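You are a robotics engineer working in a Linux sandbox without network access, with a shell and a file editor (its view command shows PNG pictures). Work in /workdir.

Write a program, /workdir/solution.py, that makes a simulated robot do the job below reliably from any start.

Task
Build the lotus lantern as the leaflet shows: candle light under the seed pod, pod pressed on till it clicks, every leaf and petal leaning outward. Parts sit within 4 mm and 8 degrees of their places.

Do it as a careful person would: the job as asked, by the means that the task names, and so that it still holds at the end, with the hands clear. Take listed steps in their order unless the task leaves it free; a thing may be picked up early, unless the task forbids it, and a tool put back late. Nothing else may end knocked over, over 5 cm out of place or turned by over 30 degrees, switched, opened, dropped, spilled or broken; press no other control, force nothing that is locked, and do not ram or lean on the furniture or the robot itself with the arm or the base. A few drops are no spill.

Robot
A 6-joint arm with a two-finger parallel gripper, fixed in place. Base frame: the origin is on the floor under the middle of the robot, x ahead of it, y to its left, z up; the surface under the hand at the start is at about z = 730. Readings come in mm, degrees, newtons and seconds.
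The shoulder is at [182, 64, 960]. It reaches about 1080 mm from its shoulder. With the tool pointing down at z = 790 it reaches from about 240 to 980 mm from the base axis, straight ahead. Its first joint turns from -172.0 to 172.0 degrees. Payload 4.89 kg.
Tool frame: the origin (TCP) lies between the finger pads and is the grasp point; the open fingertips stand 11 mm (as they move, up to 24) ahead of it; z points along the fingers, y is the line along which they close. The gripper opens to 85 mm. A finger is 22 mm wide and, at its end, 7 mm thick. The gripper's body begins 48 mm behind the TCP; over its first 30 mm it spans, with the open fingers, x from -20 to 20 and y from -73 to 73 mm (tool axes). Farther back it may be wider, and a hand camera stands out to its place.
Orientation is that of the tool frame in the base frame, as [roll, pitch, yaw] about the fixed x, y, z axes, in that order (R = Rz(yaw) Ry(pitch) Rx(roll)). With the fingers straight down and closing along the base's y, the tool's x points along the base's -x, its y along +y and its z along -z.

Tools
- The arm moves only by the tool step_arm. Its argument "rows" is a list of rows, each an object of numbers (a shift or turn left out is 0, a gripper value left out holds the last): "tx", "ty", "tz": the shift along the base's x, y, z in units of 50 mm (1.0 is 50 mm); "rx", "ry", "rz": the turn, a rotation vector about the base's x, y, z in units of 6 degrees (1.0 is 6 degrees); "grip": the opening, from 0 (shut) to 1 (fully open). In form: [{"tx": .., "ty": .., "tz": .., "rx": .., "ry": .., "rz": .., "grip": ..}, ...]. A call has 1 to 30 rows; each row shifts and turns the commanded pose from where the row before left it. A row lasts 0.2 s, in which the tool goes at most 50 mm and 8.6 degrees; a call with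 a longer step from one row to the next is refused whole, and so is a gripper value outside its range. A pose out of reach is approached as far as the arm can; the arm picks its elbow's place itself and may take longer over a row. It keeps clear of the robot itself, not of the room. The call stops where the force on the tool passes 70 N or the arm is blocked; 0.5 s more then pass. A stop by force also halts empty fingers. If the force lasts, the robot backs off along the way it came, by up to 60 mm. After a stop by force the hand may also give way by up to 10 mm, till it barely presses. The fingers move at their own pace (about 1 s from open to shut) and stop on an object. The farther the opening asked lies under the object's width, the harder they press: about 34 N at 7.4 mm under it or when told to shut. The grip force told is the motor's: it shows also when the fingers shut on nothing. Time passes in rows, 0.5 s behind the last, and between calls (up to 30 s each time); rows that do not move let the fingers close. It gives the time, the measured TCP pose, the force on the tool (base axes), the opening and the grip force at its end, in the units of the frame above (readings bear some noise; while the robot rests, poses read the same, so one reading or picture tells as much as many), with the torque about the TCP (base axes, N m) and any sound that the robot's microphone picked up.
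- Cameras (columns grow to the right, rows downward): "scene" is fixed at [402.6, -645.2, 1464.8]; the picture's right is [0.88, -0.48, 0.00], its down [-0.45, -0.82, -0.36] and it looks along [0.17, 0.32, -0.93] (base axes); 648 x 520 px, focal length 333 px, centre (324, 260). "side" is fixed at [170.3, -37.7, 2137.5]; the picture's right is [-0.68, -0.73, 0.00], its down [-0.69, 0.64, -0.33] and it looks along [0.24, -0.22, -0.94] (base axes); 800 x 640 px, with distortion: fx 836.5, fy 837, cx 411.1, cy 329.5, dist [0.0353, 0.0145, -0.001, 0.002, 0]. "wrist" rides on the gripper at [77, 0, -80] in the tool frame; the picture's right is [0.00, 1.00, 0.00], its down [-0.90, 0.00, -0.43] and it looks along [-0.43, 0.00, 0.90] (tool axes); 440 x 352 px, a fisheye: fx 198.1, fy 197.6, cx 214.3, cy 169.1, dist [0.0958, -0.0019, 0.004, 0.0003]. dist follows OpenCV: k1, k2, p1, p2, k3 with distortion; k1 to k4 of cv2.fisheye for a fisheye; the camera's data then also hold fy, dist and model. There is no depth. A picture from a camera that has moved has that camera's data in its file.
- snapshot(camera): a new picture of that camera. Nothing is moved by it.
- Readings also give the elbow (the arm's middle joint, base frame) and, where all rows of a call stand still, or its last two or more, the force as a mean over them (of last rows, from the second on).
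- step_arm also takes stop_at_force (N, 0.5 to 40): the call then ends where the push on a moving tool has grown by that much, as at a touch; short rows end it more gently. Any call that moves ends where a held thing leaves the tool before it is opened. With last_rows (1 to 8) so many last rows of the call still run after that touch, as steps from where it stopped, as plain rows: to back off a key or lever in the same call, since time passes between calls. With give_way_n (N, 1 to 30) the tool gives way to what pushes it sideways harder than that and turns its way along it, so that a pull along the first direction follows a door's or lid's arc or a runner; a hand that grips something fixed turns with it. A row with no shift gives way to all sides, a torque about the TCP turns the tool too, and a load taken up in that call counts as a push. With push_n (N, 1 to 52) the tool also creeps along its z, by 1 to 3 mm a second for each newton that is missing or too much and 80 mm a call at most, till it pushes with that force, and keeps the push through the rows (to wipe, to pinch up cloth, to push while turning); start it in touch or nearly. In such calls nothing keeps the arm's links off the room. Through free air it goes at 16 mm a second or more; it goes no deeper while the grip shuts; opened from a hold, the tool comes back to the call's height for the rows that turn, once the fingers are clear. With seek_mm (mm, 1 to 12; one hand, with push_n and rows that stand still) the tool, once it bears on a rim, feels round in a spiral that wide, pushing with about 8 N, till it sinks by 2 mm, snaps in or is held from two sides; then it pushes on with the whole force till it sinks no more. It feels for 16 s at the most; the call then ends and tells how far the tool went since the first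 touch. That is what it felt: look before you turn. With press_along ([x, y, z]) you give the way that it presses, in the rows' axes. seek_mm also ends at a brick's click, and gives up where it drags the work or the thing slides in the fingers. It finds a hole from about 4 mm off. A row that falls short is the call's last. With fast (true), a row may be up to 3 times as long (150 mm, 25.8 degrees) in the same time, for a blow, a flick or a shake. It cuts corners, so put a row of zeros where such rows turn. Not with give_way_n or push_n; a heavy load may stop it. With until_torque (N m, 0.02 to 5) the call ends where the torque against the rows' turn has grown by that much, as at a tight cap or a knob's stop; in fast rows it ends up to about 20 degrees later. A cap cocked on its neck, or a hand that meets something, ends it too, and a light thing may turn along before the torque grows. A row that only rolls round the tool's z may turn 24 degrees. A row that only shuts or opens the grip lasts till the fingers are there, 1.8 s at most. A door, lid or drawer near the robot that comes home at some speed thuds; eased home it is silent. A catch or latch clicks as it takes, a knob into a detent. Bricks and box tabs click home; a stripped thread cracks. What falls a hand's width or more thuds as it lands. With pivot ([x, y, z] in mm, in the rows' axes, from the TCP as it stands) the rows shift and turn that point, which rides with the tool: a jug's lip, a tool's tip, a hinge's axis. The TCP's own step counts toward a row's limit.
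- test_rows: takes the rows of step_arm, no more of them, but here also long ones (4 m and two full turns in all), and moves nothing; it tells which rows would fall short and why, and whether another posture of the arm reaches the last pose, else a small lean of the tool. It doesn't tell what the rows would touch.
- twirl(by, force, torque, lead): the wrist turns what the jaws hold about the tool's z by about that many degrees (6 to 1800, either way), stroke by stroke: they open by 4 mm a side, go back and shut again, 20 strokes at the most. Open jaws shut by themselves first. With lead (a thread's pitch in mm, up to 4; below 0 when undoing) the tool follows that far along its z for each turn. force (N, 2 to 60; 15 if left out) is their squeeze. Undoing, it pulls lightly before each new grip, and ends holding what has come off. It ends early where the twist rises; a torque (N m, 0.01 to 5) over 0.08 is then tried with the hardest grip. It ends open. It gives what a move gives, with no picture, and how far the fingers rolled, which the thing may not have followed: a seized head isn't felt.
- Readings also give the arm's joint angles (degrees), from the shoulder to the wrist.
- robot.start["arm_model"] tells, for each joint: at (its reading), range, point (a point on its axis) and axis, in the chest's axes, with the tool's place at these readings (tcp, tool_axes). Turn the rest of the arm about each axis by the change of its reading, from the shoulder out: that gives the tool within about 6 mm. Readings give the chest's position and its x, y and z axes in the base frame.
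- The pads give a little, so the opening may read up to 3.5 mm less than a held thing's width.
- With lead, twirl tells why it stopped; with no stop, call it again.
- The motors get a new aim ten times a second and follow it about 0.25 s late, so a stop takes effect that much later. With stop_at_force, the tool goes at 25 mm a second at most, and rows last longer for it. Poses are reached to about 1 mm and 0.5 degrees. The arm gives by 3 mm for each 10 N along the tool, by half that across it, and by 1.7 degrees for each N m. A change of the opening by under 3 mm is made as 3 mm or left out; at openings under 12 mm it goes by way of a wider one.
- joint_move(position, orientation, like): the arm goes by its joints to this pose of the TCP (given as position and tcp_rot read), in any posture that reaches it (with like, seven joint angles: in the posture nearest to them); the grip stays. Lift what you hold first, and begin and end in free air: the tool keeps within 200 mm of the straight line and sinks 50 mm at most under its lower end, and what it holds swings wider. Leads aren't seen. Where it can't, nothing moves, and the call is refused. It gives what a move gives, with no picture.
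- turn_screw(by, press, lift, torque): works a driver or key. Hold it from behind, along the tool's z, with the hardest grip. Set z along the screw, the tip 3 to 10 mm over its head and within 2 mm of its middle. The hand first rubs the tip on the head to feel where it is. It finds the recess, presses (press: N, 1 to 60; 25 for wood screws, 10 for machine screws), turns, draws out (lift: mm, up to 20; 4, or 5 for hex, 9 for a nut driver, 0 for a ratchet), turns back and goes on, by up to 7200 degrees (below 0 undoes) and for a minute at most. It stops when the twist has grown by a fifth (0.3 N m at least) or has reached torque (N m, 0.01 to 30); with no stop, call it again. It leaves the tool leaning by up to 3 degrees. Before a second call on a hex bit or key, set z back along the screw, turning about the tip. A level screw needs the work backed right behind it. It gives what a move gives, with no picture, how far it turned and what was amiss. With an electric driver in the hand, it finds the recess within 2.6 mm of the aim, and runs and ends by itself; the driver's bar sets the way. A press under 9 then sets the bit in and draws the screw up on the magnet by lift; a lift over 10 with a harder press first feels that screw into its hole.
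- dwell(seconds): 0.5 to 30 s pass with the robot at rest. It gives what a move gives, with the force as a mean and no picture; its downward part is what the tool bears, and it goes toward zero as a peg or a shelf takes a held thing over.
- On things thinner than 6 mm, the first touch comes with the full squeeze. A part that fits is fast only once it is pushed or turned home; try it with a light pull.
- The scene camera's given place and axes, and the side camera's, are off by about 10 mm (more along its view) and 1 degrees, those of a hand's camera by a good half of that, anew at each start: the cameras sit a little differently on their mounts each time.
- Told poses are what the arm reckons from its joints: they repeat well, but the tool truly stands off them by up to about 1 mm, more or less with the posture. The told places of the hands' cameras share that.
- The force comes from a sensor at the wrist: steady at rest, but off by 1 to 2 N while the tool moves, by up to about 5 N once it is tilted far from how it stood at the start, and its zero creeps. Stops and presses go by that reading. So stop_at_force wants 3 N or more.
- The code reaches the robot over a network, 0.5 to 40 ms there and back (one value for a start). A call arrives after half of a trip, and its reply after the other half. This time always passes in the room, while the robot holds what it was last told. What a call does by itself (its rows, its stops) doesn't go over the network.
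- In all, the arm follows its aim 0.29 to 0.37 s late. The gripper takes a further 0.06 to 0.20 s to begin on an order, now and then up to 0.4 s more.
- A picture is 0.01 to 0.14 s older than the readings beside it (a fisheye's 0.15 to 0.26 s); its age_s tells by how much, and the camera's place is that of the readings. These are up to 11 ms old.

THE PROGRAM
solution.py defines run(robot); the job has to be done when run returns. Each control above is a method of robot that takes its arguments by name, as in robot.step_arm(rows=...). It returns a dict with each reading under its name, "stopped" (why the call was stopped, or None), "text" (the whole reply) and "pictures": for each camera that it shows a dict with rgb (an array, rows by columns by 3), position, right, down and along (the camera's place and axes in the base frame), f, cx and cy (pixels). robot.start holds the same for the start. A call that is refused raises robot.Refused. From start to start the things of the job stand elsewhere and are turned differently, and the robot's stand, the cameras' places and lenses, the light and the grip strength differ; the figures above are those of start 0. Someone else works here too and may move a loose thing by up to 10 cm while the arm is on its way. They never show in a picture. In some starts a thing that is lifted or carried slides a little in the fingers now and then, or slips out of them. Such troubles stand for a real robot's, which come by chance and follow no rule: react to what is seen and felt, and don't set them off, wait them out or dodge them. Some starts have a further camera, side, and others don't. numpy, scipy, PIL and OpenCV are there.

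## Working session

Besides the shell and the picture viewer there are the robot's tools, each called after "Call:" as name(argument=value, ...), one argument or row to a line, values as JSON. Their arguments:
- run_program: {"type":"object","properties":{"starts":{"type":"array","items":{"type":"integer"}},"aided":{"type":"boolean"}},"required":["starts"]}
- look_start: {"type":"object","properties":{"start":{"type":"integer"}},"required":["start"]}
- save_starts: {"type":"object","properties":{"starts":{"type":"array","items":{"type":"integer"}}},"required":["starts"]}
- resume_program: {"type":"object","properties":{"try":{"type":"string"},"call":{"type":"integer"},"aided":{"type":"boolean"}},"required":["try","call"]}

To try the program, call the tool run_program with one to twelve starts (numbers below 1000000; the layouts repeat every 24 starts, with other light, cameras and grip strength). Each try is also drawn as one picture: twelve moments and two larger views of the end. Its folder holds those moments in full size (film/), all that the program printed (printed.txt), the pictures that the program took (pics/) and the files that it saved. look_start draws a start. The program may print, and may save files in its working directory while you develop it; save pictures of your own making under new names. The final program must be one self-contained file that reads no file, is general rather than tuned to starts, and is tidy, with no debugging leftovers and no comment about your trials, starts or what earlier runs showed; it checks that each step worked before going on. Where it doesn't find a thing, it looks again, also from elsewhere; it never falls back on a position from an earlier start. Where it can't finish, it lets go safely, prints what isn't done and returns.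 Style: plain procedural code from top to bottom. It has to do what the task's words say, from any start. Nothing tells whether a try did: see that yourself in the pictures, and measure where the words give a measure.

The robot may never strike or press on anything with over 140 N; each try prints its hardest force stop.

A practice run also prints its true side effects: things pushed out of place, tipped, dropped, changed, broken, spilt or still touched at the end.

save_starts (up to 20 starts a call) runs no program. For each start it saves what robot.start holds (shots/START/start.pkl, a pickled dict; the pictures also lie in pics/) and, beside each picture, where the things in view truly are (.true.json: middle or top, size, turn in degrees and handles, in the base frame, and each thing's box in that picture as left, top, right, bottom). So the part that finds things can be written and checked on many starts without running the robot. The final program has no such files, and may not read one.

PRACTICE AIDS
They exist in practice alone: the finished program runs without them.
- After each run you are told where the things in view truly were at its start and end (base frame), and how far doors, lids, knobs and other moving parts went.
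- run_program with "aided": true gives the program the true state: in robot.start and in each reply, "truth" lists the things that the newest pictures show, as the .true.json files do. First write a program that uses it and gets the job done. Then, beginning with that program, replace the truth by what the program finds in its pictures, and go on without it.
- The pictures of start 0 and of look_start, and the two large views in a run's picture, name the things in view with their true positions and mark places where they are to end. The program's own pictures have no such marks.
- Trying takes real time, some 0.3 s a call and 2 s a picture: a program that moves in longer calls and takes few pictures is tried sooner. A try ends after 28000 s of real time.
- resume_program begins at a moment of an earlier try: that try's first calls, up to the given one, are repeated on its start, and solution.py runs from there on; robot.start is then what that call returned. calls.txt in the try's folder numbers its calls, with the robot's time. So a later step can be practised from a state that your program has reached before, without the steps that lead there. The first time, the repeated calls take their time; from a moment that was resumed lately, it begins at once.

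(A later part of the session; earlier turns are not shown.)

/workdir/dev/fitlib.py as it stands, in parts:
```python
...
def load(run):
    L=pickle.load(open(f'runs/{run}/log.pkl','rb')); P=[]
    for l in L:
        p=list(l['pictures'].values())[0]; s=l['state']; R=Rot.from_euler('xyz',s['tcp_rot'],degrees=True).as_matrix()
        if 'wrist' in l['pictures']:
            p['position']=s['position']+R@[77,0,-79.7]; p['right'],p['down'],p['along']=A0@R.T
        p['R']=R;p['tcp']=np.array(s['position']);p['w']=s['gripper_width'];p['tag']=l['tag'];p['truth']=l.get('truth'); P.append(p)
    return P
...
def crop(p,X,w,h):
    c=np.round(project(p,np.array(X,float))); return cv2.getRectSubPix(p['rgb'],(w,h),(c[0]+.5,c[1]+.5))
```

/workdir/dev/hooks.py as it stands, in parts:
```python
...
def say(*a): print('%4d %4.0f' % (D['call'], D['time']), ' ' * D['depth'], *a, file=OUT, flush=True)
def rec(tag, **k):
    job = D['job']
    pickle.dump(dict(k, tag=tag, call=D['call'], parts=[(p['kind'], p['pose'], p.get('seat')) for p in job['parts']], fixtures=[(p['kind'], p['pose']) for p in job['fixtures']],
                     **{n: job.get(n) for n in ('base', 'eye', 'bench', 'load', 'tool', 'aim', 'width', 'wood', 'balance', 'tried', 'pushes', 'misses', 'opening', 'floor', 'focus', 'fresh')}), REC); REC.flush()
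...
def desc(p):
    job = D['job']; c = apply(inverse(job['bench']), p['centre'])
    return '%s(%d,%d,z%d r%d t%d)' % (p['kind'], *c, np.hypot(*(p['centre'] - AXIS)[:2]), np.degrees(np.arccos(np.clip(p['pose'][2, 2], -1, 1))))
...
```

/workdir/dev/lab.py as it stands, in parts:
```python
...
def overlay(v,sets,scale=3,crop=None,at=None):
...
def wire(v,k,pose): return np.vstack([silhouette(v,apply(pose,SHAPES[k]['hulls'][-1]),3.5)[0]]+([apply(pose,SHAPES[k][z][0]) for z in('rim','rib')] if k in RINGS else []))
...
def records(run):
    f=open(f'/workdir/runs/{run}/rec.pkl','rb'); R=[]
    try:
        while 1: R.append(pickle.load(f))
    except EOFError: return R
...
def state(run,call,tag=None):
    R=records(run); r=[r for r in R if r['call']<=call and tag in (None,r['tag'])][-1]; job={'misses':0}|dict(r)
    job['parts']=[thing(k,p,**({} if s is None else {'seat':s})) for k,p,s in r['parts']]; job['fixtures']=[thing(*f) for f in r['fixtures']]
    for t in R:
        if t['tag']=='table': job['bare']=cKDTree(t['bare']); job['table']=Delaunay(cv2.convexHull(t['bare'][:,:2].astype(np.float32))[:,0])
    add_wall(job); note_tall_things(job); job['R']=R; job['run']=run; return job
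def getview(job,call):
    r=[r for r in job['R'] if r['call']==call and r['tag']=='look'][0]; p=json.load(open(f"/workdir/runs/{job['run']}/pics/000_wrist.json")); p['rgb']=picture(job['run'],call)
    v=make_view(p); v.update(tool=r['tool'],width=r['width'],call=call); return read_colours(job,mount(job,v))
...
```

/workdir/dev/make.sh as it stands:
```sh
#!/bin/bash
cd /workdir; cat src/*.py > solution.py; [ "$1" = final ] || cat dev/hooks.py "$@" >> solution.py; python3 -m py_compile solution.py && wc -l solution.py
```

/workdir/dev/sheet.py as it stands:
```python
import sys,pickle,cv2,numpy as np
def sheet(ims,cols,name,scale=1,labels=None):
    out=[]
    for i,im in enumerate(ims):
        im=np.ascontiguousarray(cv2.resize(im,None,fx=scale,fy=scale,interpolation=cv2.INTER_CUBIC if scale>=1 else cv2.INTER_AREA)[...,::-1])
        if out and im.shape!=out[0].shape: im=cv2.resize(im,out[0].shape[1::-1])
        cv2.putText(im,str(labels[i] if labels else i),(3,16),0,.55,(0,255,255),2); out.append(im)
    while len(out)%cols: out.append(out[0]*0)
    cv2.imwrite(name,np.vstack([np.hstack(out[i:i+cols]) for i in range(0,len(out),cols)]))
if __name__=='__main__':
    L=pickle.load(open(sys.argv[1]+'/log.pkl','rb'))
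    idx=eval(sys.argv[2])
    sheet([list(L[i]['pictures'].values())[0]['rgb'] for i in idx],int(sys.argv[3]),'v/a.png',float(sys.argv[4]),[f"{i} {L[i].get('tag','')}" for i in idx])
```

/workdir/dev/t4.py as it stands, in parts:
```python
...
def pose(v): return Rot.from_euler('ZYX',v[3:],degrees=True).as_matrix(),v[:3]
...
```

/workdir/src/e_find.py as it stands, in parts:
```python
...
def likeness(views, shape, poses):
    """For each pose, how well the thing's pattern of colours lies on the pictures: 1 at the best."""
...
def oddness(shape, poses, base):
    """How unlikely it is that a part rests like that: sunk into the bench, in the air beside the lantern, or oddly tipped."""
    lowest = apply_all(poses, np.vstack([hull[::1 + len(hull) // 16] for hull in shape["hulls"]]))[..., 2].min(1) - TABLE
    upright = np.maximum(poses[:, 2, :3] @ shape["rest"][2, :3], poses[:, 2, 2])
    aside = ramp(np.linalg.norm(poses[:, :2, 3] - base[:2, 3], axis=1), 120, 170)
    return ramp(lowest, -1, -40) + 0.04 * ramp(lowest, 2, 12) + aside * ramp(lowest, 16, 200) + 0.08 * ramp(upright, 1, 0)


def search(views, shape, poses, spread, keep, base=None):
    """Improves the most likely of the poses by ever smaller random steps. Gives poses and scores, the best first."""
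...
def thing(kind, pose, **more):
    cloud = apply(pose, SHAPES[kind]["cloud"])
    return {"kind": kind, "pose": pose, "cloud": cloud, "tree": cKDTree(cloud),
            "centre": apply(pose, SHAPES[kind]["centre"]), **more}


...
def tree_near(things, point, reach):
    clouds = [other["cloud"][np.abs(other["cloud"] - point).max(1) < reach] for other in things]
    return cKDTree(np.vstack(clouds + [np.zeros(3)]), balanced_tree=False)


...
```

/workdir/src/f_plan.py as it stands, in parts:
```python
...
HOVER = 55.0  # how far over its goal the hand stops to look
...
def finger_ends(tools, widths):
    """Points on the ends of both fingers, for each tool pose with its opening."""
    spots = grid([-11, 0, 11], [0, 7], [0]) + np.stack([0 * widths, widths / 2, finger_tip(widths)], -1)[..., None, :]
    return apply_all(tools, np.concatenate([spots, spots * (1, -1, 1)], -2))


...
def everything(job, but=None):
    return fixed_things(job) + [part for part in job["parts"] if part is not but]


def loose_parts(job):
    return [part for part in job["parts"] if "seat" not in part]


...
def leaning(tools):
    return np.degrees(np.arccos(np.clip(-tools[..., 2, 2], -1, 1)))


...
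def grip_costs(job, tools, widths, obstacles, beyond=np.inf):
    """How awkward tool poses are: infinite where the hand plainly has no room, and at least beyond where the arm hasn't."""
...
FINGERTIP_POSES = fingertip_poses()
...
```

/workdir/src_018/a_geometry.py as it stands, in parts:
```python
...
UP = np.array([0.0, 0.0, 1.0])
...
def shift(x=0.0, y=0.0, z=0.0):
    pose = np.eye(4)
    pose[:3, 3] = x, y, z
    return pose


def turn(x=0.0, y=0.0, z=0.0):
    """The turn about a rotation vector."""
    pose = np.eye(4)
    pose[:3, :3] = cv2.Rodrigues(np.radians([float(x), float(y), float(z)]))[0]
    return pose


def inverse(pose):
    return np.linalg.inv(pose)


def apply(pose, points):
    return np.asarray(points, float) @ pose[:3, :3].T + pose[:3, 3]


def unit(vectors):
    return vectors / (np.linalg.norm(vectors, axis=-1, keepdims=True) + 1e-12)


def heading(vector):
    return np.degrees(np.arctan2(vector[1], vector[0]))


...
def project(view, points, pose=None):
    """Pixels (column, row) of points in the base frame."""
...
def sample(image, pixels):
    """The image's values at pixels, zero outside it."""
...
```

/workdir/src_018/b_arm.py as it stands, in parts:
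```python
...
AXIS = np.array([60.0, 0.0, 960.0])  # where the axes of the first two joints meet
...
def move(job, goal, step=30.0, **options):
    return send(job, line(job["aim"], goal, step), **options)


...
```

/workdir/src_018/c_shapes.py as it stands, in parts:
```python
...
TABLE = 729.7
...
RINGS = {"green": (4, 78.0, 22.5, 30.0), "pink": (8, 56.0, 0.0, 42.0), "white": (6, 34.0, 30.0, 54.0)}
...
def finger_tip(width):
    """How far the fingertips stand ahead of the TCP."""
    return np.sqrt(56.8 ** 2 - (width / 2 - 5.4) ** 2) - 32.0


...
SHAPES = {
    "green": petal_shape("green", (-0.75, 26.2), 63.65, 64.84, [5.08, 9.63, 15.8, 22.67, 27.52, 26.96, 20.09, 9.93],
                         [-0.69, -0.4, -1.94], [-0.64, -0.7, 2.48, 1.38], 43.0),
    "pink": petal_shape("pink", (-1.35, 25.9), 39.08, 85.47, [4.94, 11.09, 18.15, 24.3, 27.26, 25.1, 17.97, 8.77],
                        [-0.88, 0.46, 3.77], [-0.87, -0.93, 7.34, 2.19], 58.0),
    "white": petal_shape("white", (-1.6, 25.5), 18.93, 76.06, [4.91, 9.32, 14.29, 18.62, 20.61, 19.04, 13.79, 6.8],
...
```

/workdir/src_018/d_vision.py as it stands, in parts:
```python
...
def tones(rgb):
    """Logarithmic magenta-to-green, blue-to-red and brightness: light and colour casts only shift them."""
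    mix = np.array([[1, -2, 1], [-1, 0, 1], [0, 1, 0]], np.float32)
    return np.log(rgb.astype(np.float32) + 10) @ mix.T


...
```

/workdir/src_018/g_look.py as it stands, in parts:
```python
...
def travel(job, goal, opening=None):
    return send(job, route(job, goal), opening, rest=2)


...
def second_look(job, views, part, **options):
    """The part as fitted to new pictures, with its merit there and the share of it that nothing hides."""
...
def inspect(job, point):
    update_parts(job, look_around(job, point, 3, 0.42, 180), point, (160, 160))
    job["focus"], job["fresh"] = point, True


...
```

```bash
cd /workdir/dev; cat > t68.py <<'EOF'
from lab import *
import re
# collect takes and pushes of all runs
T=[];P=[]
for d in sorted(glob.glob('/workdir/runs/01[1-9]_start*')+glob.glob('/workdir/runs/02*_start*')):
    run=os.path.basename(d)
    if not os.path.exists(d+'/rec.pkl'): continue
    R=records(run); L=open(d+'/out.txt').read().split('\n'); idx=[i for i,l in enumerate(L) if ' TASK ' in l]+[len(L)]
    tasks=[r for r in R if r['tag']=='task']
    for r,a,b in zip(tasks,idx,idx[1:]):
        txt='\n'.join(L[a:b]); k,pose=r['part']; pl=r['plan']
        nxt=[x for x in R if x['tag']=='update' and x['call']>r['call']]
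        if pl['purpose']=='push':
            m=re.search(r'pushed at (\S+) load (\S+)(?: went (\d+) of (\d+))?',txt)
            if m and nxt and 'path' in pl:
                S=[p for kk,p,s in nxt[0]['parts'] if kk==k]; after=min(S,key=lambda p:min(np.linalg.norm(p[:3,3]-q[:3,3]) for q in (pose,pl['end'])))
                P.append(dict(run=run,call=r['call'],kind=k,pose=pose,plan=pl,after=after,h=float(m[1]),went=m[3] and (int(m[3]),int(m[4]))))
        else:
            m=re.search(r'take (True|False) w (\S+)',txt)
            if m: T.append(dict(run=run,call=r['call'],kind=k,pose=pose,plan=pl,ok=m[1]=='True',w=m[2],left='left the tool' in txt,txt=txt))
    records.cache_clear()
pickle.dump((T,P),open('takes.pkl','wb')); print(len(T),len(P))
EOF
python3 t68.py; cat > t69.py <<'EOF'
from lab import *
T,P=pickle.load(open('takes.pkl','rb'))
def info(t):
    g=inverse(t['plan']['held']); sh=SHAPES[t['kind']]; w=t['plan']['width']; up=sh['rest'][2,:3]; y=g[:3,1]*np.sign(g[1,1]); ax=np.cross([0,1,0],up)
    p=apply(t['plan']['held'],sh['grip']); 
    return 'w%.0f yaw%.0f roll%.0f t%.0f off%.1f depth%.1f c%.1f'%(w,np.degrees(np.arcsin(y@ax)),np.degrees(np.arcsin(y@up)),np.degrees(np.arctan2(g[0,2],-g[2,2])),p[0]*np.sign(g[1,1]),finger_tip(w)-p[2],t['plan']['cost']),np.degrees(np.arccos(min(1,y[1])))
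print('fails')
for t in T:
    if t['kind'] in RINGS and not t['ok']: print(t['run'][1:3]+t['run'][9:],t['call'],t['kind'],info(t)[0],'W',t['w'],'left'*t['left'])
print('oblique ok')
for t in T:
    if t['kind'] in RINGS and t['ok'] and t['plan']['width']>20 and info(t)[1]>16: print(t['run'][1:3]+t['run'][9:],t['call'],t['kind'],info(t)[0],'W',t['w'],'left'*t['left'])
EOF
python3 t69.py
```

```text
1564 161
fails
11243 381 white w41 yaw5 roll-6 t108 off14.0 depth5.4 c5.6 W 10.0 
11243 426 white w41 yaw5 roll-6 t108 off14.0 depth5.4 c4.9 W 3.3 left
11243 1312 white w41 yaw0 roll0 t68 off0.0 depth3.3 c2.1 W 40.3 left
11246 321 white w41 yaw18 roll4 t84 off13.3 depth2.5 c7.6 W 0.0 left
11247 135 pink w55 yaw15 roll10 t92 off13.3 depth5.0 c6.8 W 0.0 
11247 154 pink w55 yaw-18 roll-3 t68 off13.3 depth5.0 c6.8 W None 
11247 224 white w14 yaw0 roll0 t76 off-44.3 depth-0.6 c6.5 W 14.0 left
11247 345 pink w14 yaw0 roll0 t60 off-46.6 depth2.2 c3.3 W None 
11247 369 pink w14 yaw-0 roll-0 t60 off-46.6 depth2.2 c4.0 W None 
11247 381 pink w55 yaw-0 roll-0 t60 off14.0 depth2.5 c5.4 W 12.8 left
11247 2908 white w41 yaw0 roll0 t68 off0.0 depth4.2 c1.7 W 40.8 left
11249 250 white w14 yaw0 roll0 t68 off-44.3 depth7.1 c2.3 W 14.0 left
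11249 1295 pink w55 yaw0 roll0 t36 off4.0 depth3.3 c3.2 W 55.0 left
11249 1312 pink w55 yaw-0 roll0 t44 off5.5 depth4.2 c2.9 W 55.0 left
11256 357 white w41 yaw-0 roll-0 t76 off4.0 depth4.2 c3.3 W None 
11256 369 white w41 yaw0 roll0 t76 off4.0 depth4.2 c4.3 W None 
11256 381 white w41 yaw-0 roll-0 t76 off4.0 depth4.2 c6.9 W None 
11256 393 white w41 yaw0 roll0 t76 off4.0 depth4.2 c7.8 W None 
11256 1152 white w42 yaw-14 roll-0 t53 off-6.0 depth3.0 c6.3 W None 
11259 388 green w57 yaw54 roll5 t14 off-6.0 depth7.0 c9.3 W 8.9 
11259 421 green w57 yaw48 roll-0 t7 off-0.0 depth3.0 c11.9 W 14.9 left
11261 135 pink w55 yaw0 roll0 t28 off-14.0 depth2.5 c4.4 W 14.1 left
11261 724 pink w55 yaw0 roll0 t84 off14.0 depth2.5 c4.6 W 11.6 left
15265 420 green w56 yaw1 roll7 t36 off4.0 depth8.9 c3.4 W 56.6 left
15265 1011 white w41 yaw0 roll0 t20 off-5.5 depth2.5 c5.0 W 41.0 left
15272 213 green w56 yaw0 roll0 t76 off-0.0 depth7.0 c1.3 W 56.4 left
15272 256 green w57 yaw-24 roll0 t7 off0.0 depth6.0 c4.4 W 55.2 left
15274 1059 white w41 yaw-0 roll0 t36 off-9.0 depth2.5 c5.9 W 22.9 left
15275 653 pink w55 yaw0 roll0 t36 off4.0 depth3.3 c3.0 W 4.3 left
15275 666 pink w55 yaw-0 roll0 t36 off2.0 depth3.3 c2.9 W 18.9 
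15277 465 green w57 yaw36 roll0 t31 off0.0 depth6.0 c4.7 W 6.0 
15277 479 green w57 yaw36 roll-0 t44 off-0.0 depth6.0 c3.8 W 9.2 
15278 295 white w41 yaw-0 roll-0 t116 off9.0 depth2.5 c6.5 W 9.3 
15278 483 green w56 yaw-0 roll0 t28 off2.0 depth4.2 c4.8 W 56.7 left
15278 1351 white w41 yaw0 roll0 t20 off-5.5 depth2.5 c5.0 W 40.9 left
18288 1424 white w41 yaw0 roll0 t20 off-7.0 depth2.5 c5.1 W 40.8 left
18288 1613 white w41 yaw0 roll0 t76 off0.0 depth5.5 c1.3 W 40.8 left
18294 331 white w14 yaw0 roll0 t76 off-44.3 depth0.9 c2.5 W 14.0 left
18294 694 pink w55 yaw0 roll0 t20 off-2.0 depth3.3 c3.0 W 54.8 left
18304 235 green w57 yaw48 roll0 t66 off0.0 depth6.0 c4.3 W 42.7 
18304 791 pink w55 yaw0 roll0 t36 off2.0 depth3.3 c2.5 W 54.7 left
18304 1417 white w41 yaw-9 roll16 t12 off-0.0 depth5.0 c3.6 W 40.1 left
18304 1442 white w41 yaw11 roll-14 t20 off0.0 depth5.0 c3.6 W 40.1 
18307 135 pink w55 yaw0 roll0 t52 off5.5 depth2.5 c4.0 W 37.7 
18307 412 green w57 yaw48 roll-0 t15 off0.0 depth6.0 c4.6 W 42.5 left
18307 1486 white w41 yaw-11 roll14 t20 off-0.0 depth5.0 c3.9 W 40.1 
18307 1555 white w41 yaw-11 roll14 t20 off0.0 depth5.0 c4.4 W 39.6 
18310 637 pink w55 yaw-0 roll0 t44 off5.5 depth2.5 c6.6 W 54.8 left
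18310 711 pink w55 yaw-0 roll0 t36 off2.0 depth3.3 c3.1 W 54.8 left
18310 762 pink w55 yaw-0 roll0 t44 off-4.0 depth4.2 c4.6 W 61.6 
18310 949 white w41 yaw-0 roll0 t44 off-7.0 depth3.3 c3.5 W 40.8 left
18311 1026 white w41 yaw17 roll-6 t52 off-8.6 depth2.5 c6.8 W 26.9 
18311 1049 white w41 yaw10 roll-17 t36 off-8.6 depth5.4 c8.0 W 28.0 
18311 1227 pink w55 yaw-0 roll0 t44 off4.0 depth3.3 c2.9 W 54.9 left
18311 2024 pink w56 yaw-14 roll0 t-3 off0.0 depth6.0 c4.0 W 58.0 
18311 2086 pink w56 yaw-14 roll0 t-3 off0.0 depth6.0 c7.5 W 55.7 
19313 1125 white w41 yaw0 roll0 t20 off-5.5 depth2.5 c5.0 W 40.9 left
19314 814 pink w55 yaw0 roll0 t68 off0.0 depth3.3 c2.6 W 54.7 left
19314 1127 white w42 yaw-14 roll-0 t91 off6.0 depth3.0 c4.8 W 41.9 left
19315 185 white w41 yaw-0 roll-0 t124 off9.0 depth2.5 c7.0 W 26.5 left
19315 280 green w57 yaw48 roll-0 t7 off-6.0 depth6.0 c6.7 W 42.5 
19315 479 green w57 yaw48 roll-0 t15 off0.0 depth6.0 c7.5 W 42.5 left
19315 493 green w57 yaw48 roll-0 t21 off-0.0 depth6.0 c5.9 W 42.9 
19315 549 green w57 yaw48 roll-0 t21 off-0.0 depth6.0 c7.5 W 42.5 
19315 736 green w57 yaw-24 roll0 t-1 off0.0 depth3.0 c6.5 W 42.5 
19315 769 green w57 yaw-24 roll0 t14 off6.0 depth3.0 c6.6 W 42.9 
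19315 782 green w57 yaw-48 roll-0 t21 off6.0 depth3.0 c11.4 W 42.9 
19316 161 green w57 yaw48 roll0 t66 off0.0 depth6.0 c4.3 W 54.8 left
19317 546 pink w55 yaw0 roll0 t36 off-4.0 depth5.5 c2.3 W 54.7 left
oblique ok
11243 471 green w57 yaw48 roll-0 t7 off0.0 depth6.0 c6.3 W 55.5 
11249 319 green w57 yaw36 roll-0 t71 off-0.0 depth6.0 c4.5 W 55.4 
11256 193 green w57 yaw48 roll0 t66 off0.0 depth6.0 c4.5 W 54.7 
11261 291 green w57 yaw-36 roll0 t10 off0.0 depth6.0 c5.6 W 54.7 
15265 436 green w57 yaw-24 roll0 t66 off0.0 depth6.0 c3.3 W 55.4 
15268 258 green w57 yaw48 roll0 t66 off0.0 depth6.0 c4.3 W 54.7 
15268 350 green w57 yaw-48 roll0 t49 off0.0 depth6.0 c3.9 W 55.7 
15272 273 green w57 yaw-36 roll0 t10 off0.0 depth6.0 c7.0 W 55.2 
15274 191 green w57 yaw-48 roll-0 t66 off0.0 depth6.0 c4.3 W 54.8 
15274 1277 white w41 yaw-18 roll1 t68 off-4.8 depth5.0 c4.7 W 42.5 
15277 260 pink w55 yaw-17 roll4 t44 off-8.6 depth2.5 c6.9 W 56.4 
15277 587 green w57 yaw-51 roll7 t54 off6.0 depth7.0 c6.5 W 56.8 
15279 238 green w57 yaw36 roll0 t24 off-0.0 depth6.0 c3.6 W 55.2 
18304 248 green w57 yaw48 roll-0 t66 off0.0 depth6.0 c4.7 W 54.7 
18306 239 green w57 yaw48 roll-0 t7 off-6.0 depth6.0 c6.9 W 55.7 
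18307 426 green w57 yaw36 roll0 t17 off-0.0 depth6.0 c4.9 W 54.7 
18311 193 green w57 yaw-36 roll-0 t78 off-0.0 depth6.0 c6.0 W 55.2 
18311 1151 pink w55 yaw-6 roll17 t-12 off4.8 depth5.0 c7.4 W 53.5 
18311 1964 pink w56 yaw-21 roll-4 t-2 off0.0 depth9.9 c6.2 W 56.3 
19315 796 green w57 yaw-48 roll0 t-1 off0.0 depth3.0 c16.7 W 55.8 
19316 176 green w57 yaw36 roll-0 t71 off-0.0 depth6.0 c4.6 W 54.8 
19320 239 green w57 yaw-24 roll0 t7 off0.0 depth6.0 c4.8 W 55.2 
19321 184 green w57 yaw36 roll-0 t71 off-0.0 depth6.0 c4.4 W 54.7 
19321 450 green w57 yaw-36 roll0 t64 off0.0 depth6.0 c4.0 W 54.7 
19322 186 green w57 yaw-36 roll-0 t78 off-0.0 depth6.0 c4.6 W 55.1 
```

```bash
cd /workdir/dev; sed -n 60,112p ../src/c_shapes.py; cat > t70.py <<'EOF'
from lab import *
T,P=pickle.load(open('takes.pkl','rb'))
def margins(kind,held,w):
    rim=apply(held,SHAPES[kind]['rim'][0]); out=[]; C=[]
    for s in (1,-1):
        y=s*rim[:,1]; m=np.minimum(11-np.abs(rim[:,0]),finger_tip(w)-rim[:,2])-1.5*(y.max()-y); out.append(m.max()); C.append(rim[y.argmax()])
    d=C[0]-C[1]
    return np.array(out),np.degrees(np.arctan2(d[[0,2]],d[1])),(C[0][1]+C[1][1])/2
L=[]
for t in T:
    if t['kind'] in RINGS and t['plan']['width']>20 and t['w']!='None':
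        m,a,c=margins(t['kind'],t['plan']['held'],t['plan']['width']); good=abs(float(t['w'])-t['plan']['width'])<3.5
        L.append((m.min(),good,t,a,c))
L.sort(key=lambda x:x[0])
for m,good,t,a,c in L:
    if m<2.0 or not good: print('%.1f'%m,good,t['run'][1:3]+t['run'][9:],t['call'],t['kind'],t['w'],a.round(),'%.1f'%c)
M=np.array([x[0] for x in L]); print(np.histogram(M,[-20,0,1,2,3,4,6,20]))
EOF
python3 t70.py
```

```text
    def on_blade(along, across):
        along, across = np.broadcast_arrays(along, across)
        rim = 4 * along * (1 - along) * np.polyval(rim_bow, 2 * along - 1)
        rib = 4 * along * (1 - along) * np.polyval(rib_bow[:3], 2 * along - 1) + rib_bow[3]
        return apply(blade, np.stack([rib + (rim - rib) * across ** 2, across * half_width(along), along * length], -1))

    def curve(along, across):
        points = on_blade(along, across)
        tangents = unit(on_blade(along + 0.001, across) - points)
        outward = points - on_blade(along, across - np.copysign(0.1, across))
        return np.array([points, tangents, unit(np.cross(np.cross(tangents, outward), tangents))])

    fine = np.linspace(0, 1, 201)
    widest = fine[half_width(fine).argmax()]
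    steps = np.linspace(0.17, 0.985, 24) ** 1.5
    rim = curve(np.r_[steps, steps], np.repeat([1.0, -1.0], 24))
    sheet = np.vstack([on_blade(along, np.linspace(-1, 1, int(half_width(along) / 1.6) + 2))
                       for along in np.linspace(0, 1, int(length / 2.8))])
    skin = on_blade(*grid(np.linspace(0.2, 0.8, 4), [-0.5, 0.5]).T)
    tab = block((-TAB[0], -TAB[1], 0), TAB, 30)
    outward = np.repeat([(0, -1, 0), (0, 1, 0), (0, 0, -1)], [6, 6, 4], axis=0)
    face = np.vstack([grid(TAB[:1], [-TAB[1], TAB[1]], np.linspace(2, 20, 6)), grid(TAB[:1], [-4.5, -1.5, 1.5, 4.5], [0])])
    centre, middle = on_blade([widest, 0.47], 1.0) * (1, 0, 1)
    return {"centre": centre, "grip": centre, "width": 2 * half_width(widest) + 0.2, "rest": turn(y=rest_tilt),
            "overturned": turn(y=-90 - lean), "flips": [about(middle, turn(*180 * blade[:3, axis])) for axis in (2, 0, 1)],
            "rim": rim, "rib": curve(np.linspace(0.12, 0.9, 12), 0.0),
            "tab": np.array([face, np.cross((1, 0, 0), outward), outward]),
            "cloud": np.vstack([sheet, block(tab[0], TAB, 3.6)]), "hulls": [np.vstack([rim[0], sheet[::7]]), tab],
            "pattern": [(colour, 1.0, np.vstack([skin, (rim[0] - 3 * rim[2])[1::3]])),
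                        (colour, -0.6, (rim[0] + 2.5 * rim[2])[2::3]),
                        ("edge", 0.5, np.vstack([rim[0][::4], on_blade(np.linspace(0.15, 0.85, 6), 0.0)])),
                        ("edge", -0.3, skin),
                        ("pale", 0.3, grid([0], [-4, 4], [3, 11, 19])),
                        ("pale", -0.1, np.array([(0, 11, 6), (0, -11, 6), (0, 0, -5)]))]}


def round_shape(colour, body, top, grip_height):
    """A round part that stands on its frame's origin: a body and a top, each by its radius and the height of its end."""
    (radius, height), widest = body, max(body[0], top[0])
    return {"centre": height / 2 * UP, "grip": grip_height * UP, "width": 2 * widest, "rest": np.eye(4),
            "hulls": [np.vstack([circle(r, z, 36) for z in ends]) for r, *ends in ((*body, 0), (*top, height))],
            "cloud": np.vstack([drum(radius, 0, height, 3.0), drum(top[0], height, top[1], 2.7)]),
            "pattern": [(colour, 1.2, np.vstack([circle(0.72 * radius, share * height, 8) for share in (.1, .55, 1)])),
                        (colour, -0.8, np.vstack([circle(radius + 5, -2, 10), circle(widest + 5, grip_height + 6, 10)]))]}


def rack_shape(half_width, first, pitch, count, rows):
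    sockets = grid(first + pitch * np.arange(count), rows, [0])
    cloud = [block((-142, -half_width, z), (142, half_width, z), pitch) for z, pitch in ((12, 2.8), (6, 6.0))]
    cloud += [socket + block((-5.7, -10.3, 12), (5.7, 10.3, 26), 3.6) for socket in sockets]
    border = np.vstack([grid(np.linspace(-.9, .9, 8), [-1, 1], [1]), grid([-1, 1], [-.6, 0, .6], [1])])
    return {"centre": np.zeros(3), "cloud": np.vstack(cloud),
            "hulls": [socket + block((-5.7, -10.3, 12), (5.7, 10.3, 26), 30) for socket in sockets],
-3.6 False 11247 135 pink 0.0 [-1. 17.] -4.2
-1.9 False 11243 381 white 10.0 [-10.  -0.] 0.0
-1.9 False 11243 426 white 3.3 [-10.   0.] -0.0
-1.2 False 11259 388 green 8.9 [-20.   8.] -1.0
-1.2 False 11261 724 pink 11.6 [0. 0.] 0.0
-0.9 False 18311 1049 white 28.0 [-4. 20.] -2.7
-0.7 False 19315 782 green 42.9 [13. -8.] 0.7
-0.5 True 11260 459 white 40.3 [0. 0.] 0.0
-0.4 False 18311 1026 white 26.9 [-20. -11.] 2.7
-0.3 False 11246 321 white 0.0 [-20. -10.] 4.3
-0.2 True 18306 239 green 55.7 [-14.   4.] -0.7
-0.2 False 19315 280 green 42.5 [-14.   4.] -0.7
-0.1 True 11261 148 pink 54.3 [-0.  0.] 0.0
0.0 False 19315 769 green 42.9 [-1.  7.] -0.1
0.5 False 11261 135 pink 14.1 [0. 0.] 0.0
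1.0 False 11247 381 pink 12.8 [-0.  0.] 0.0
1.0 True 18295 1341 white 40.5 [-0.  0.] 0.0
1.1 True 11249 1214 pink 54.2 [0. 0.] 0.0
1.2 False 15278 295 white 9.3 [-0.  0.] 0.0
1.3 False 15277 465 green 6.0 [-1.  9.] -0.3
1.3 False 19315 185 white 26.5 [0. 0.] 0.0
1.3 False 11259 421 green 14.9 [-14.   4.] -0.7
1.4 True 15268 350 green 55.7 [  5. -14.] 0.7
1.5 True 19315 796 green 55.8 [15. -2.] 0.7
1.5 True 15279 238 green 55.2 [-2.  9.] -0.3
1.6 False 19315 736 green 42.5 [ 1. -7.] 0.1
1.8 True 15277 260 pink 56.4 [10.  2.] -2.8
1.8 True 11247 394 pink 54.8 [0. 0.] 0.0
1.8 False 19315 493 green 42.9 [-13.  -8.] 0.7
1.8 False 19315 549 green 42.5 [-13.  -8.] 0.7
1.8 False 15274 1059 white 22.9 [-0.  0.] 0.0
1.9 False 18307 412 green 42.5 [-14.   6.] -0.7
1.9 False 19315 479 green 42.5 [-14.   6.] -0.7
1.9 True 11243 471 green 55.5 [-14.   4.] -0.7
1.9 True 18305 714 pink 55.6 [10. -6.] -0.0
2.0 True 11256 1164 white 42.4 [18. -5.] -0.0
2.0 True 11259 257 white 42.0 [18.  5.] 0.0
2.0 True 15278 1329 white 41.9 [18.  5.] 0.0
2.0 True 18304 275 white 42.0 [18.  5.] 0.0
2.0 True 19322 832 white 42.5 [18.  2.] 0.0
2.0 True 18307 226 white 42.0 [17.  7.] 0.0
2.0 True 18295 342 pink 55.7 [11. -3.] -0.0
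2.0 True 19317 1097 white 42.5 [18. -1.] 0.0
2.0 True 19321 1245 white 40.7 [0. 0.] 0.0
2.4 False 15277 479 green 9.2 [ 2. -9.] 0.3
2.6 False 18307 135 pink 37.7 [0. 0.] 0.0
2.9 False 18304 235 green 42.7 [ 1. 15.] -0.7
4.1 False 15275 666 pink 18.9 [-0.  0.] -0.0
4.2 False 15275 653 pink 4.3 [0. 0.] 0.0
4.4 False 18310 762 pink 61.6 [-0.  0.] 0.0
(array([ 13,   2,  29, 171, 253, 473, 351]), array([-20,   0,   1,   2,   3,   4,   6,  20]))
```

```bash
cd /workdir/dev; grep -n "def tones" -A8 ../src/d_vision.py; cat > t71.py <<'EOF'
from lab import *
run='019_start322'; job=state(run,1053,'task'); k,pose=job['part']; p=thing(k,pose); ims=[]
job['parts']=[q for q in job['parts'] if np.linalg.norm(q['centre']-p['centre'])>1]
print(pose.round(2))
for c in (1039,1041,1043,1057,1059,1061):
    v=getview(job,c); u=project(v,p['centre']); crop=lambda im: cv2.resize(cv2.getRectSubPix(im.astype(np.float32),(110,110),tuple(map(float,u))),None,fx=2,fy=2)
    g=lambda m: np.dstack([crop(v['maps'][m])*1.27+127]*3)
    a=overlay(v,[(wire(v,k,pose),(255,0,0))],2,(220,220),p['centre'])
    ims.append(np.vstack([a,g('white'),g('pale'),g('edge')]))
    t=tones(sample(cv2.GaussianBlur(v['rgb'],(0,0),.6),project(v,apply(pose,SHAPES[k]['pattern'][3][2]))))-job['wood']; print(c,t.mean(0),likeness([v],SHAPES[k],pose[None]))
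for V in ((1039,1041,1043),(1057,1059,1061)):
    s=second_look(job,[getview(job,c) for c in V],p); print(s['quality'],s['merit'],s['shown'],oddness(SHAPES[k],s['pose'][None],job['base']))
cv2.imwrite('/tmp/o.png',np.hstack(ims).astype(np.uint8)[...,::-1])
EOF
python3 t71.py
```

```text
5:def tones(rgb):
6-    """Logarithmic magenta-to-green, blue-to-red and brightness: light and colour casts only shift them."""
7-    mix = np.array([[1, -2, 1], [-1, 0, 1], [0, 1, 0]], np.float32)
8-    return np.log(rgb.astype(np.float32) + 10) @ mix.T
9-
10-
11-def ramp(values, low, high):
12-    return np.clip((values - low) / (high - low), 0, 1)
13-
[[  -0.35    0.1    -0.93  781.75]
 [  -0.69    0.65    0.33 -555.17]
 [   0.64    0.75   -0.16  747.28]
 [   0.      0.      0.      1.  ]]
1039 [-0.    0.2   0.09] [0.39]
1041 [-0.03  0.14  0.01] [0.17]
1043 [0.01 0.22 0.11] [0.33]
1057 [-0.03  0.12  0.1 ] [0.14]
1059 [-0.02  0.14  0.12] [0.19]
1061 [-0.01  0.19 -0.03] [0.21]
0.8384965093232355 1.0454359934502195 0.9259259259259259 [0.08]
0.8281162044056858 0.9333592599612414 0.9259259259259259 [0.08]
```

View /tmp/o.png

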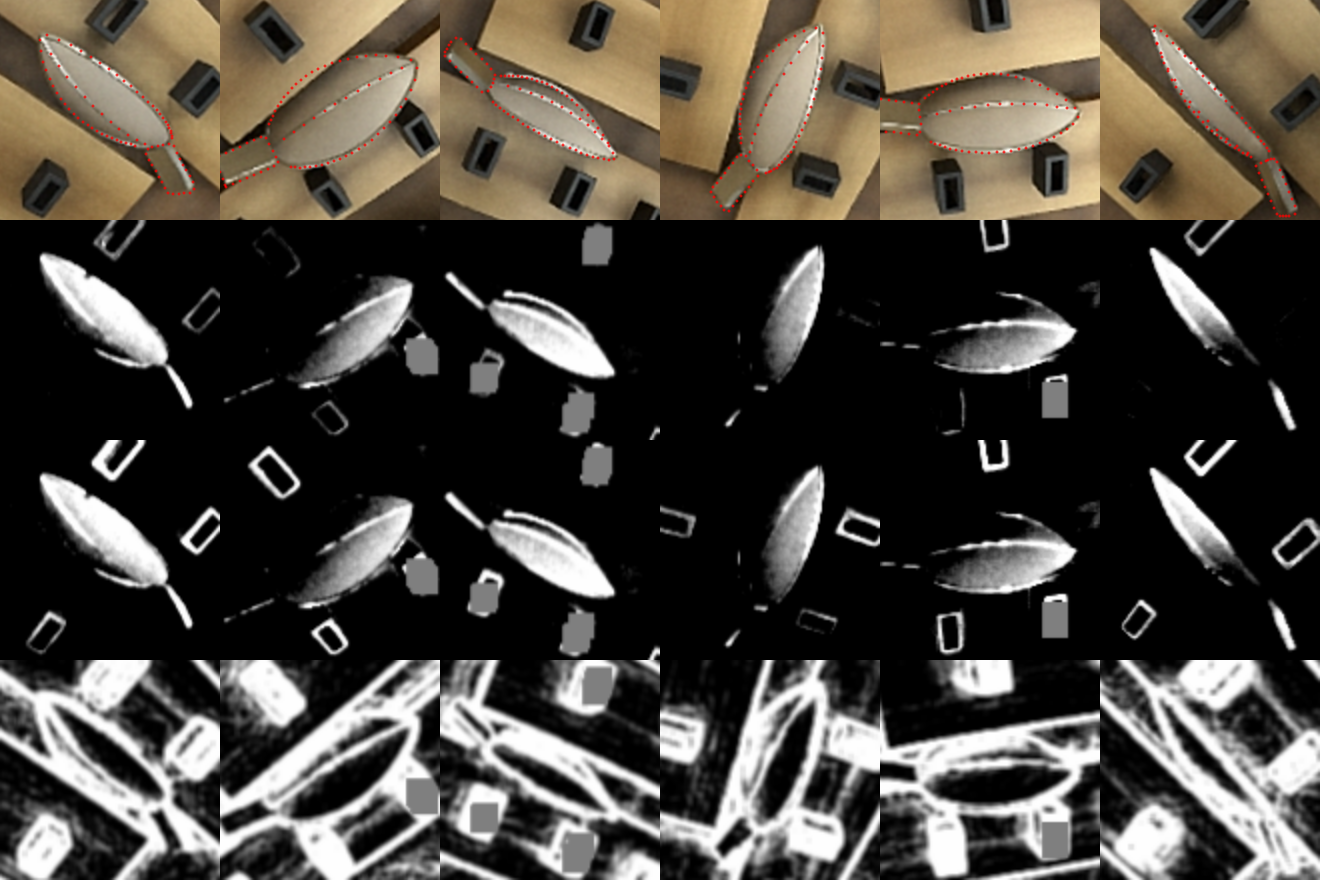

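```bash
cd /workdir/dev; cat > t72.py <<'EOF'
from lab import *
T,P=pickle.load(open('takes.pkl','rb'))
for p in P:
    pl=p['plan']; sh=SHAPES[p['kind']]; c=sh['centre']
    if p['h']>1 or (p['went'] and p['went'][0]<.8*p['went'][1]) or p['pose'][2,:3]@sh['rest'][2,:3]<.995 or apply(p['pose'],sh['cloud'])[:,2].min()>TABLE+4 or p['run']<'015': continue
    rot=lambda q: heading((q@inverse(p['pose']))[:3,0]); F=turn(z=heading(apply(p['pose'],c)-p['pose'][:3,3]))[:3,:2]
    tr=lambda q: ((apply(q,c)-apply(p['pose'],c))@F).round()
    E=finger_ends(pl['tool'],np.array(0.)); low=E.mean(0)
    print(p['run'][1:3]+p['run'][9:],p['call'],p['kind'][:2],'at',((low-p['pose'][:3,3])@F).round(),'by',(pl['path'][-1]@F).round(),'L%.0f'%leaning(pl['tool']),'| rot %.0f -> %.0f'%(rot(pl['end']),rot(p['after'])),tr(pl['end']),tr(p['after']))
EOF
python3 t72.py
```

```text
15266 389 wh at [46. 41.] by [-10. -92.] L38 | rot 1 -> 49 [-10. -89.] [ 16. -46.]
15269 188 wh at [62. 43.] by [-13. -60.] L38 | rot -55 -> -7 [-26. -41.] [-14. -42.]
15277 292 wh at [ 71. -37.] by [-54.  70.] L38 | rot 62 -> 2 [-67.  50.] [-25.  64.]
15277 312 wh at [ 86. -32.] by [-14.  35.] L38 | rot 28 -> 30 [-18.  20.] [-16.  18.]
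15277 332 wh at [70. 34.] by [-28. -55.] L46 | rot -42 -> -5 [-39. -42.] [-14. -27.]
15278 400 wh at [47. 40.] by [-11. -92.] L28 | rot 2 -> 46 [-10. -89.] [ 16. -53.]
18294 265 wh at [-18.  -7.] by [63.  0.] L16 | rot 11 -> 4 [59. 12.] [52.  8.]
18294 295 wh at [-19.  -1.] by [93.  1.] L3 | rot 8 -> 8 [89.  9.] [86.  9.]
18295 425 gr at [23. 35.] by [ 22. -59.] L38 | rot 16 -> 8 [ 25. -49.] [ 30. -39.]
18300 346 pi at [ 98. -31.] by [-19.  62.] L3 | rot 47 -> 35 [-12.  25.] [-27.  22.]
18300 403 wh at [18. 33.] by [ 21. -56.] L28 | rot 60 -> 52 [  6. -13.] [ 18. -16.]
18300 440 wh at [ 22. -29.] by [ 8. 61.] L28 | rot -63 -> -54 [-7. 17.] [ 8. 18.]
18304 347 wh at [-14. -16.] by [80. 24.] L3 | rot -51 -> -26 [ 58. -24.] [72. -6.]
18307 344 gr at [ 7. 26.] by [ 21. -56.] L54 | rot 60 -> 9 [  8. -16.] [ 18. -10.]
18307 375 gr at [24. 43.] by [ 21. -86.] L54 | rot -54 -> -16 [ -5. -88.] [ -2. -36.]
18311 1466 wh at [37. 40.] by [  5. -91.] L28 | rot -39 -> 38 [-11. -94.] [ 24. -50.]
19314 322 wh at [47. 39.] by [-11. -92.] L38 | rot 1 -> -22 [-10. -89.] [-14. -91.]
19315 448 gr at [13. 37.] by [ 38. -50.] L54 | rot -11 -> -1 [ 33. -52.] [  8. -18.]
19315 563 gr at [12. 35.] by [ 29. -56.] L46 | rot -5 -> -28 [ 25. -56.] [ -5. -46.]
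19316 958 wh at [ 82. -36.] by [-49.  69.] L28 | rot 39 -> 31 [-58.  57.] [-38.  39.]
19317 1156 wh at [28. 35.] by [ 39. -84.] L28 | rot 3 -> -29 [ 39. -80.] [ 14. -86.]
19321 1223 wh at [ 19. -32.] by [14. 19.] L16 | rot 8 -> -1 [11. 19.] [14.  9.]
19332 267 pi at [ 22. -29.] by [98. 57.] L3 | rot 27 -> 16 [84. 65.] [97. 62.]
19332 310 wh at [ 6. 25.] by [  5. -37.] L46 | rot 35 -> 28 [ 0. -3.] [ 4. -7.]
19332 336 wh at [ 74. -31.] by [-28.  55.] L46 | rot 42 -> -1 [-39.  42.] [-2. -2.]
19332 428 wh at [ 70. -31.] by [-54.  71.] L38 | rot 62 -> -15 [-67.  51.] [-22.  60.]
19332 464 wh at [  7. -15.] by [-1. 13.] L38 | rot -10 -> -3 [-0.  1.] [1. 4.]
19332 485 wh at [ 10. -12.] by [-1. 13.] L46 | rot -10 -> -0 [-0.  1.] [-0.  3.]
19332 529 wh at [-1. 17.] by [ 22. -31.] L46 | rot 31 -> 0 [12.  2.] [ 9. -9.]
19332 554 wh at [-7. 24.] by [ 22. -31.] L46 | rot 31 -> 4 [12.  2.] [14. -0.]
```

```bash
cd /workdir; cat > dev/pdrag.py <<'EOF'

def drag(job, tool, path):
    move(job, shift(z=10) @ tool, 14, rest=3)
    zero, height, stops, log = job["force"], 6.0, list(path), []
    for _ in range(len(path) + 25):
        move(job, shift(*stops[0] + height * UP) @ tool, 6, rest=2)
        force = job["force"] - zero
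        log.append('%.1f:%.1f/%.1f' % (job['tool'][2, 3] - tool[2, 3], force[2], -force @ unit(path[-1])))
        height += np.clip((force[2] - 4) / 5, -1.2, 2) - 0.5 * (force[2] < 1)
        if force[2] > 2:
            stops.pop(0)
        if not stops or height < -12 or np.linalg.norm(force) > 15:
            break
    say(' '.join(log))
    move(job, shift(z=HOVER) @ job["aim"], 10, rest=2)

def build(job):
    P = [p for p in loose_parts(job) if p['kind'] in RINGS and p['pose'][2, :3] @ SHAPES[p['kind']]['rest'][2, :3] > .98 and p['cloud'][:, 2].min() < TABLE + 3]
    P.sort(key=lambda p: -np.linalg.norm(p['centre'] - AXIS)); n = 0
    for p in P:
        if n >= 7: break
        for rep in range(1):
            k = p['kind']; sh = SHAPES[k]; A = everything(job, min(job['parts'], key=lambda q: np.linalg.norm(q['centre'] - p['centre']))); obs = tree_near(A, p['centre'], 250)
            inward = unit((AXIS - p['centre']) * (1, 1, 0)); way = None
            for a in (0, 25, -25, 50, -50, 75, -75):
                w = apply(turn(z=a), inward)
                if all(obs.query(p['cloud'] + s * w)[0].min() > 4 for s in range(10, 61, 10)): way = w; break
            if way is None: continue
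            inspect(job, p['centre']); p = min(job['parts'], key=lambda q: np.linalg.norm(q['centre'] - p['centre']))
            spots = apply(p['pose'], np.array([(-2.35, 0, 24), sh['rib'][0][2], sh['rib'][0][4]])); path = np.outer(np.arange(0, 51, 5), way)
            for i in np.roll([0, 1, 2], -n):
                tools = shift(*spots[i]) @ FINGERTIP_POSES
                c = sum(grip_costs(job, shift(*s) @ tools, 0.0, obs) for s in path[[0, -1]]) + 5 * np.abs(tools[:, 2, 0] * tools[:, 2, 1]) + (n % 2) * np.abs(leaning(tools) - 42) / 3
                if np.isfinite(c.min()): break
            else: say('no pose', desc(p)); continue
            tool = tools[c.argmin()]; n += 1
            say('DRAG', desc(p), 'spot', i, 'lean %.0f' % leaning(tool), 'toolup', tool[2, :3])
            travel(job, shift(z=HOVER) @ tool, 0.0); drag(job, tool, path)
            inspect(job, p['centre'] + path[-1]); q = min([x for x in job['parts'] if x['kind'] == k], key=lambda q: np.linalg.norm(q['centre'] - p['centre'] - path[-1]))
            M = q['pose'] @ inverse(p['pose']); F = turn(z=heading(p['centre'] - p['pose'][:3, 3]))[:3, :2]
            say('  by', path[-1] @ F, 'spot moved', (apply(M, spots[i]) - spots[i]) @ F, 'rot %.0f' % heading(M[:3, 0]))
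    return False
EOF
dev/make.sh dev/pdrag.py
```

```text
2212 solution.py
```

Call:
run_program(
  starts=[20,3],
  aided=true,
)

```text
start 20: the program ran to its end; ended at 389 s after 293 calls; force stops 0; side effects: none; picture: runs/020_start20/film.png
truly, at the start (base frame, mm): green leaf middle [373.0, -568.0, 732.0], turned 176.0 degrees; green leaf middle [445.0, -686.0, 732.0], turned -19.0 degrees; green leaf middle [478.0, -593.0, 732.0], turned 117.0 degrees; green leaf middle [828.0, -426.0, 732.0], turned -78.0 degrees; pink petal middle [464.0, -193.0, 736.0], turned 65.0 degrees; pink petal middle [737.0, -211.0, 744.0], turned 68.0 degrees; pink petal middle [628.0, -78.0, 740.0], turned 178.0 degrees; pink petal middle [844.0, -81.0, 734.0], turned -17.0 degrees; pink petal middle [509.0, -209.0, 735.0], turned 111.0 degrees; pink petal middle [814.0, -332.0, 734.0], turned -128.0 degrees; pink petal middle [414.0, -329.0, 734.0], turned 164.0 degrees; pink petal middle [845.0, -174.0, 734.0], turned 67.0 degrees; white petal middle [833.0, -491.0, 736.0], turned 40.0 degrees; white petal middle [508.0, -435.0, 736.0], turned 26.0 degrees; white petal middle [775.0, -692.0, 753.0], turned 100.0 degrees; white petal middle [657.0, -600.0, 753.0], turned -91.0 degrees
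truly, at the end (base frame, mm): green leaf middle [374.0, -568.0, 732.0], turned 175.0 degrees; green leaf middle [445.0, -686.0, 732.0], turned -19.0 degrees; green leaf middle [478.0, -592.0, 732.0], turned 117.0 degrees; green leaf middle [828.0, -426.0, 732.0], turned -78.0 degrees; pink petal middle [464.0, -193.0, 736.0], turned 65.0 degrees; pink petal middle [737.0, -211.0, 744.0], turned 68.0 degrees; pink petal middle [628.0, -78.0, 740.0], turned 178.0 degrees; pink petal middle [844.0, -81.0, 734.0], turned -17.0 degrees; pink petal middle [509.0, -209.0, 735.0], turned 111.0 degrees; pink petal middle [822.0, -293.0, 734.0], turned -129.0 degrees; pink petal middle [414.0, -329.0, 734.0], turned 164.0 degrees; pink petal middle [845.0, -174.0, 734.0], turned 67.0 degrees; white petal middle [833.0, -491.0, 736.0], turned 40.0 degrees; white petal middle [508.0, -437.0, 736.0], turned 27.0 degrees; white petal middle [775.0, -692.0, 753.0], turned 100.0 degrees; white petal middle [657.0, -600.0, 753.0], turned -91.0 degrees
Not done. Parts still to be fitted: 1 candle, 1 pod, 4 green, 8 pink, 6 white

start 3: the program ran to its end; ended at 385 s after 284 calls; force stops 0; side effects: none; picture: runs/020_start3/film.png
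truly, at the start (base frame, mm): green leaf middle [539.0, -655.0, 768.0], turned 0.0 degrees; green leaf middle [596.0, -760.0, 732.0], turned -86.0 degrees; green leaf middle [679.0, -655.0, 768.0], turned 0.0 degrees; green leaf middle [872.0, -652.0, 732.0], turned -134.0 degrees; pink petal middle [548.0, -126.0, 787.0], turned -2.0 degrees; pink petal middle [620.0, -129.0, 787.0], turned -2.0 degrees; pink petal middle [766.0, -118.0, 747.0], turned 84.0 degrees; pink petal middle [732.0, -32.0, 734.0], turned -24.0 degrees; pink petal middle [405.0, -109.0, 734.0], turned -78.0 degrees; pink petal middle [552.0, -192.0, 746.0], turned 118.0 degrees; pink petal middle [368.0, -328.0, 734.0], turned -120.0 degrees; pink petal middle [765.0, -207.0, 744.0], turned 76.0 degrees; white petal middle [645.0, -507.0, 736.0], turned -1.0 degrees; white petal middle [418.0, -677.0, 736.0], turned -132.0 degrees; white petal middle [416.0, -526.0, 736.0], turned -168.0 degrees; white petal middle [428.0, -386.0, 736.0], turned 100.0 degrees
truly, at the end (base frame, mm): green leaf middle [539.0, -655.0, 768.0], turned 0.0 degrees; green leaf middle [589.0, -749.0, 732.0], turned -94.0 degrees; green leaf middle [679.0, -655.0, 768.0], turned 0.0 degrees; green leaf middle [873.0, -654.0, 732.0], turned -134.0 degrees; pink petal middle [548.0, -126.0, 787.0], turned -2.0 degrees; pink petal middle [620.0, -129.0, 787.0], turned -2.0 degrees; pink petal middle [766.0, -118.0, 747.0], turned 84.0 degrees; pink petal middle [691.0, -11.0, 734.0], turned -24.0 degrees; pink petal middle [405.0, -109.0, 734.0], turned -78.0 degrees; pink petal middle [552.0, -192.0, 746.0], turned 118.0 degrees; pink petal middle [368.0, -328.0, 734.0], turned -120.0 degrees; pink petal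 middle [765.0, -207.0, 744.0], turned 76.0 degrees; white petal middle [645.0, -507.0, 736.0], turned -1.0 degrees; white petal middle [421.0, -671.0, 736.0], turned -139.0 degrees; white petal middle [403.0, -502.0, 736.0], turned -166.0 degrees; white petal middle [432.0, -364.0, 736.0], turned 99.0 degrees
Not done. Parts still to be fitted: 1 candle, 1 pod, 4 green, 8 pink, 6 white
```

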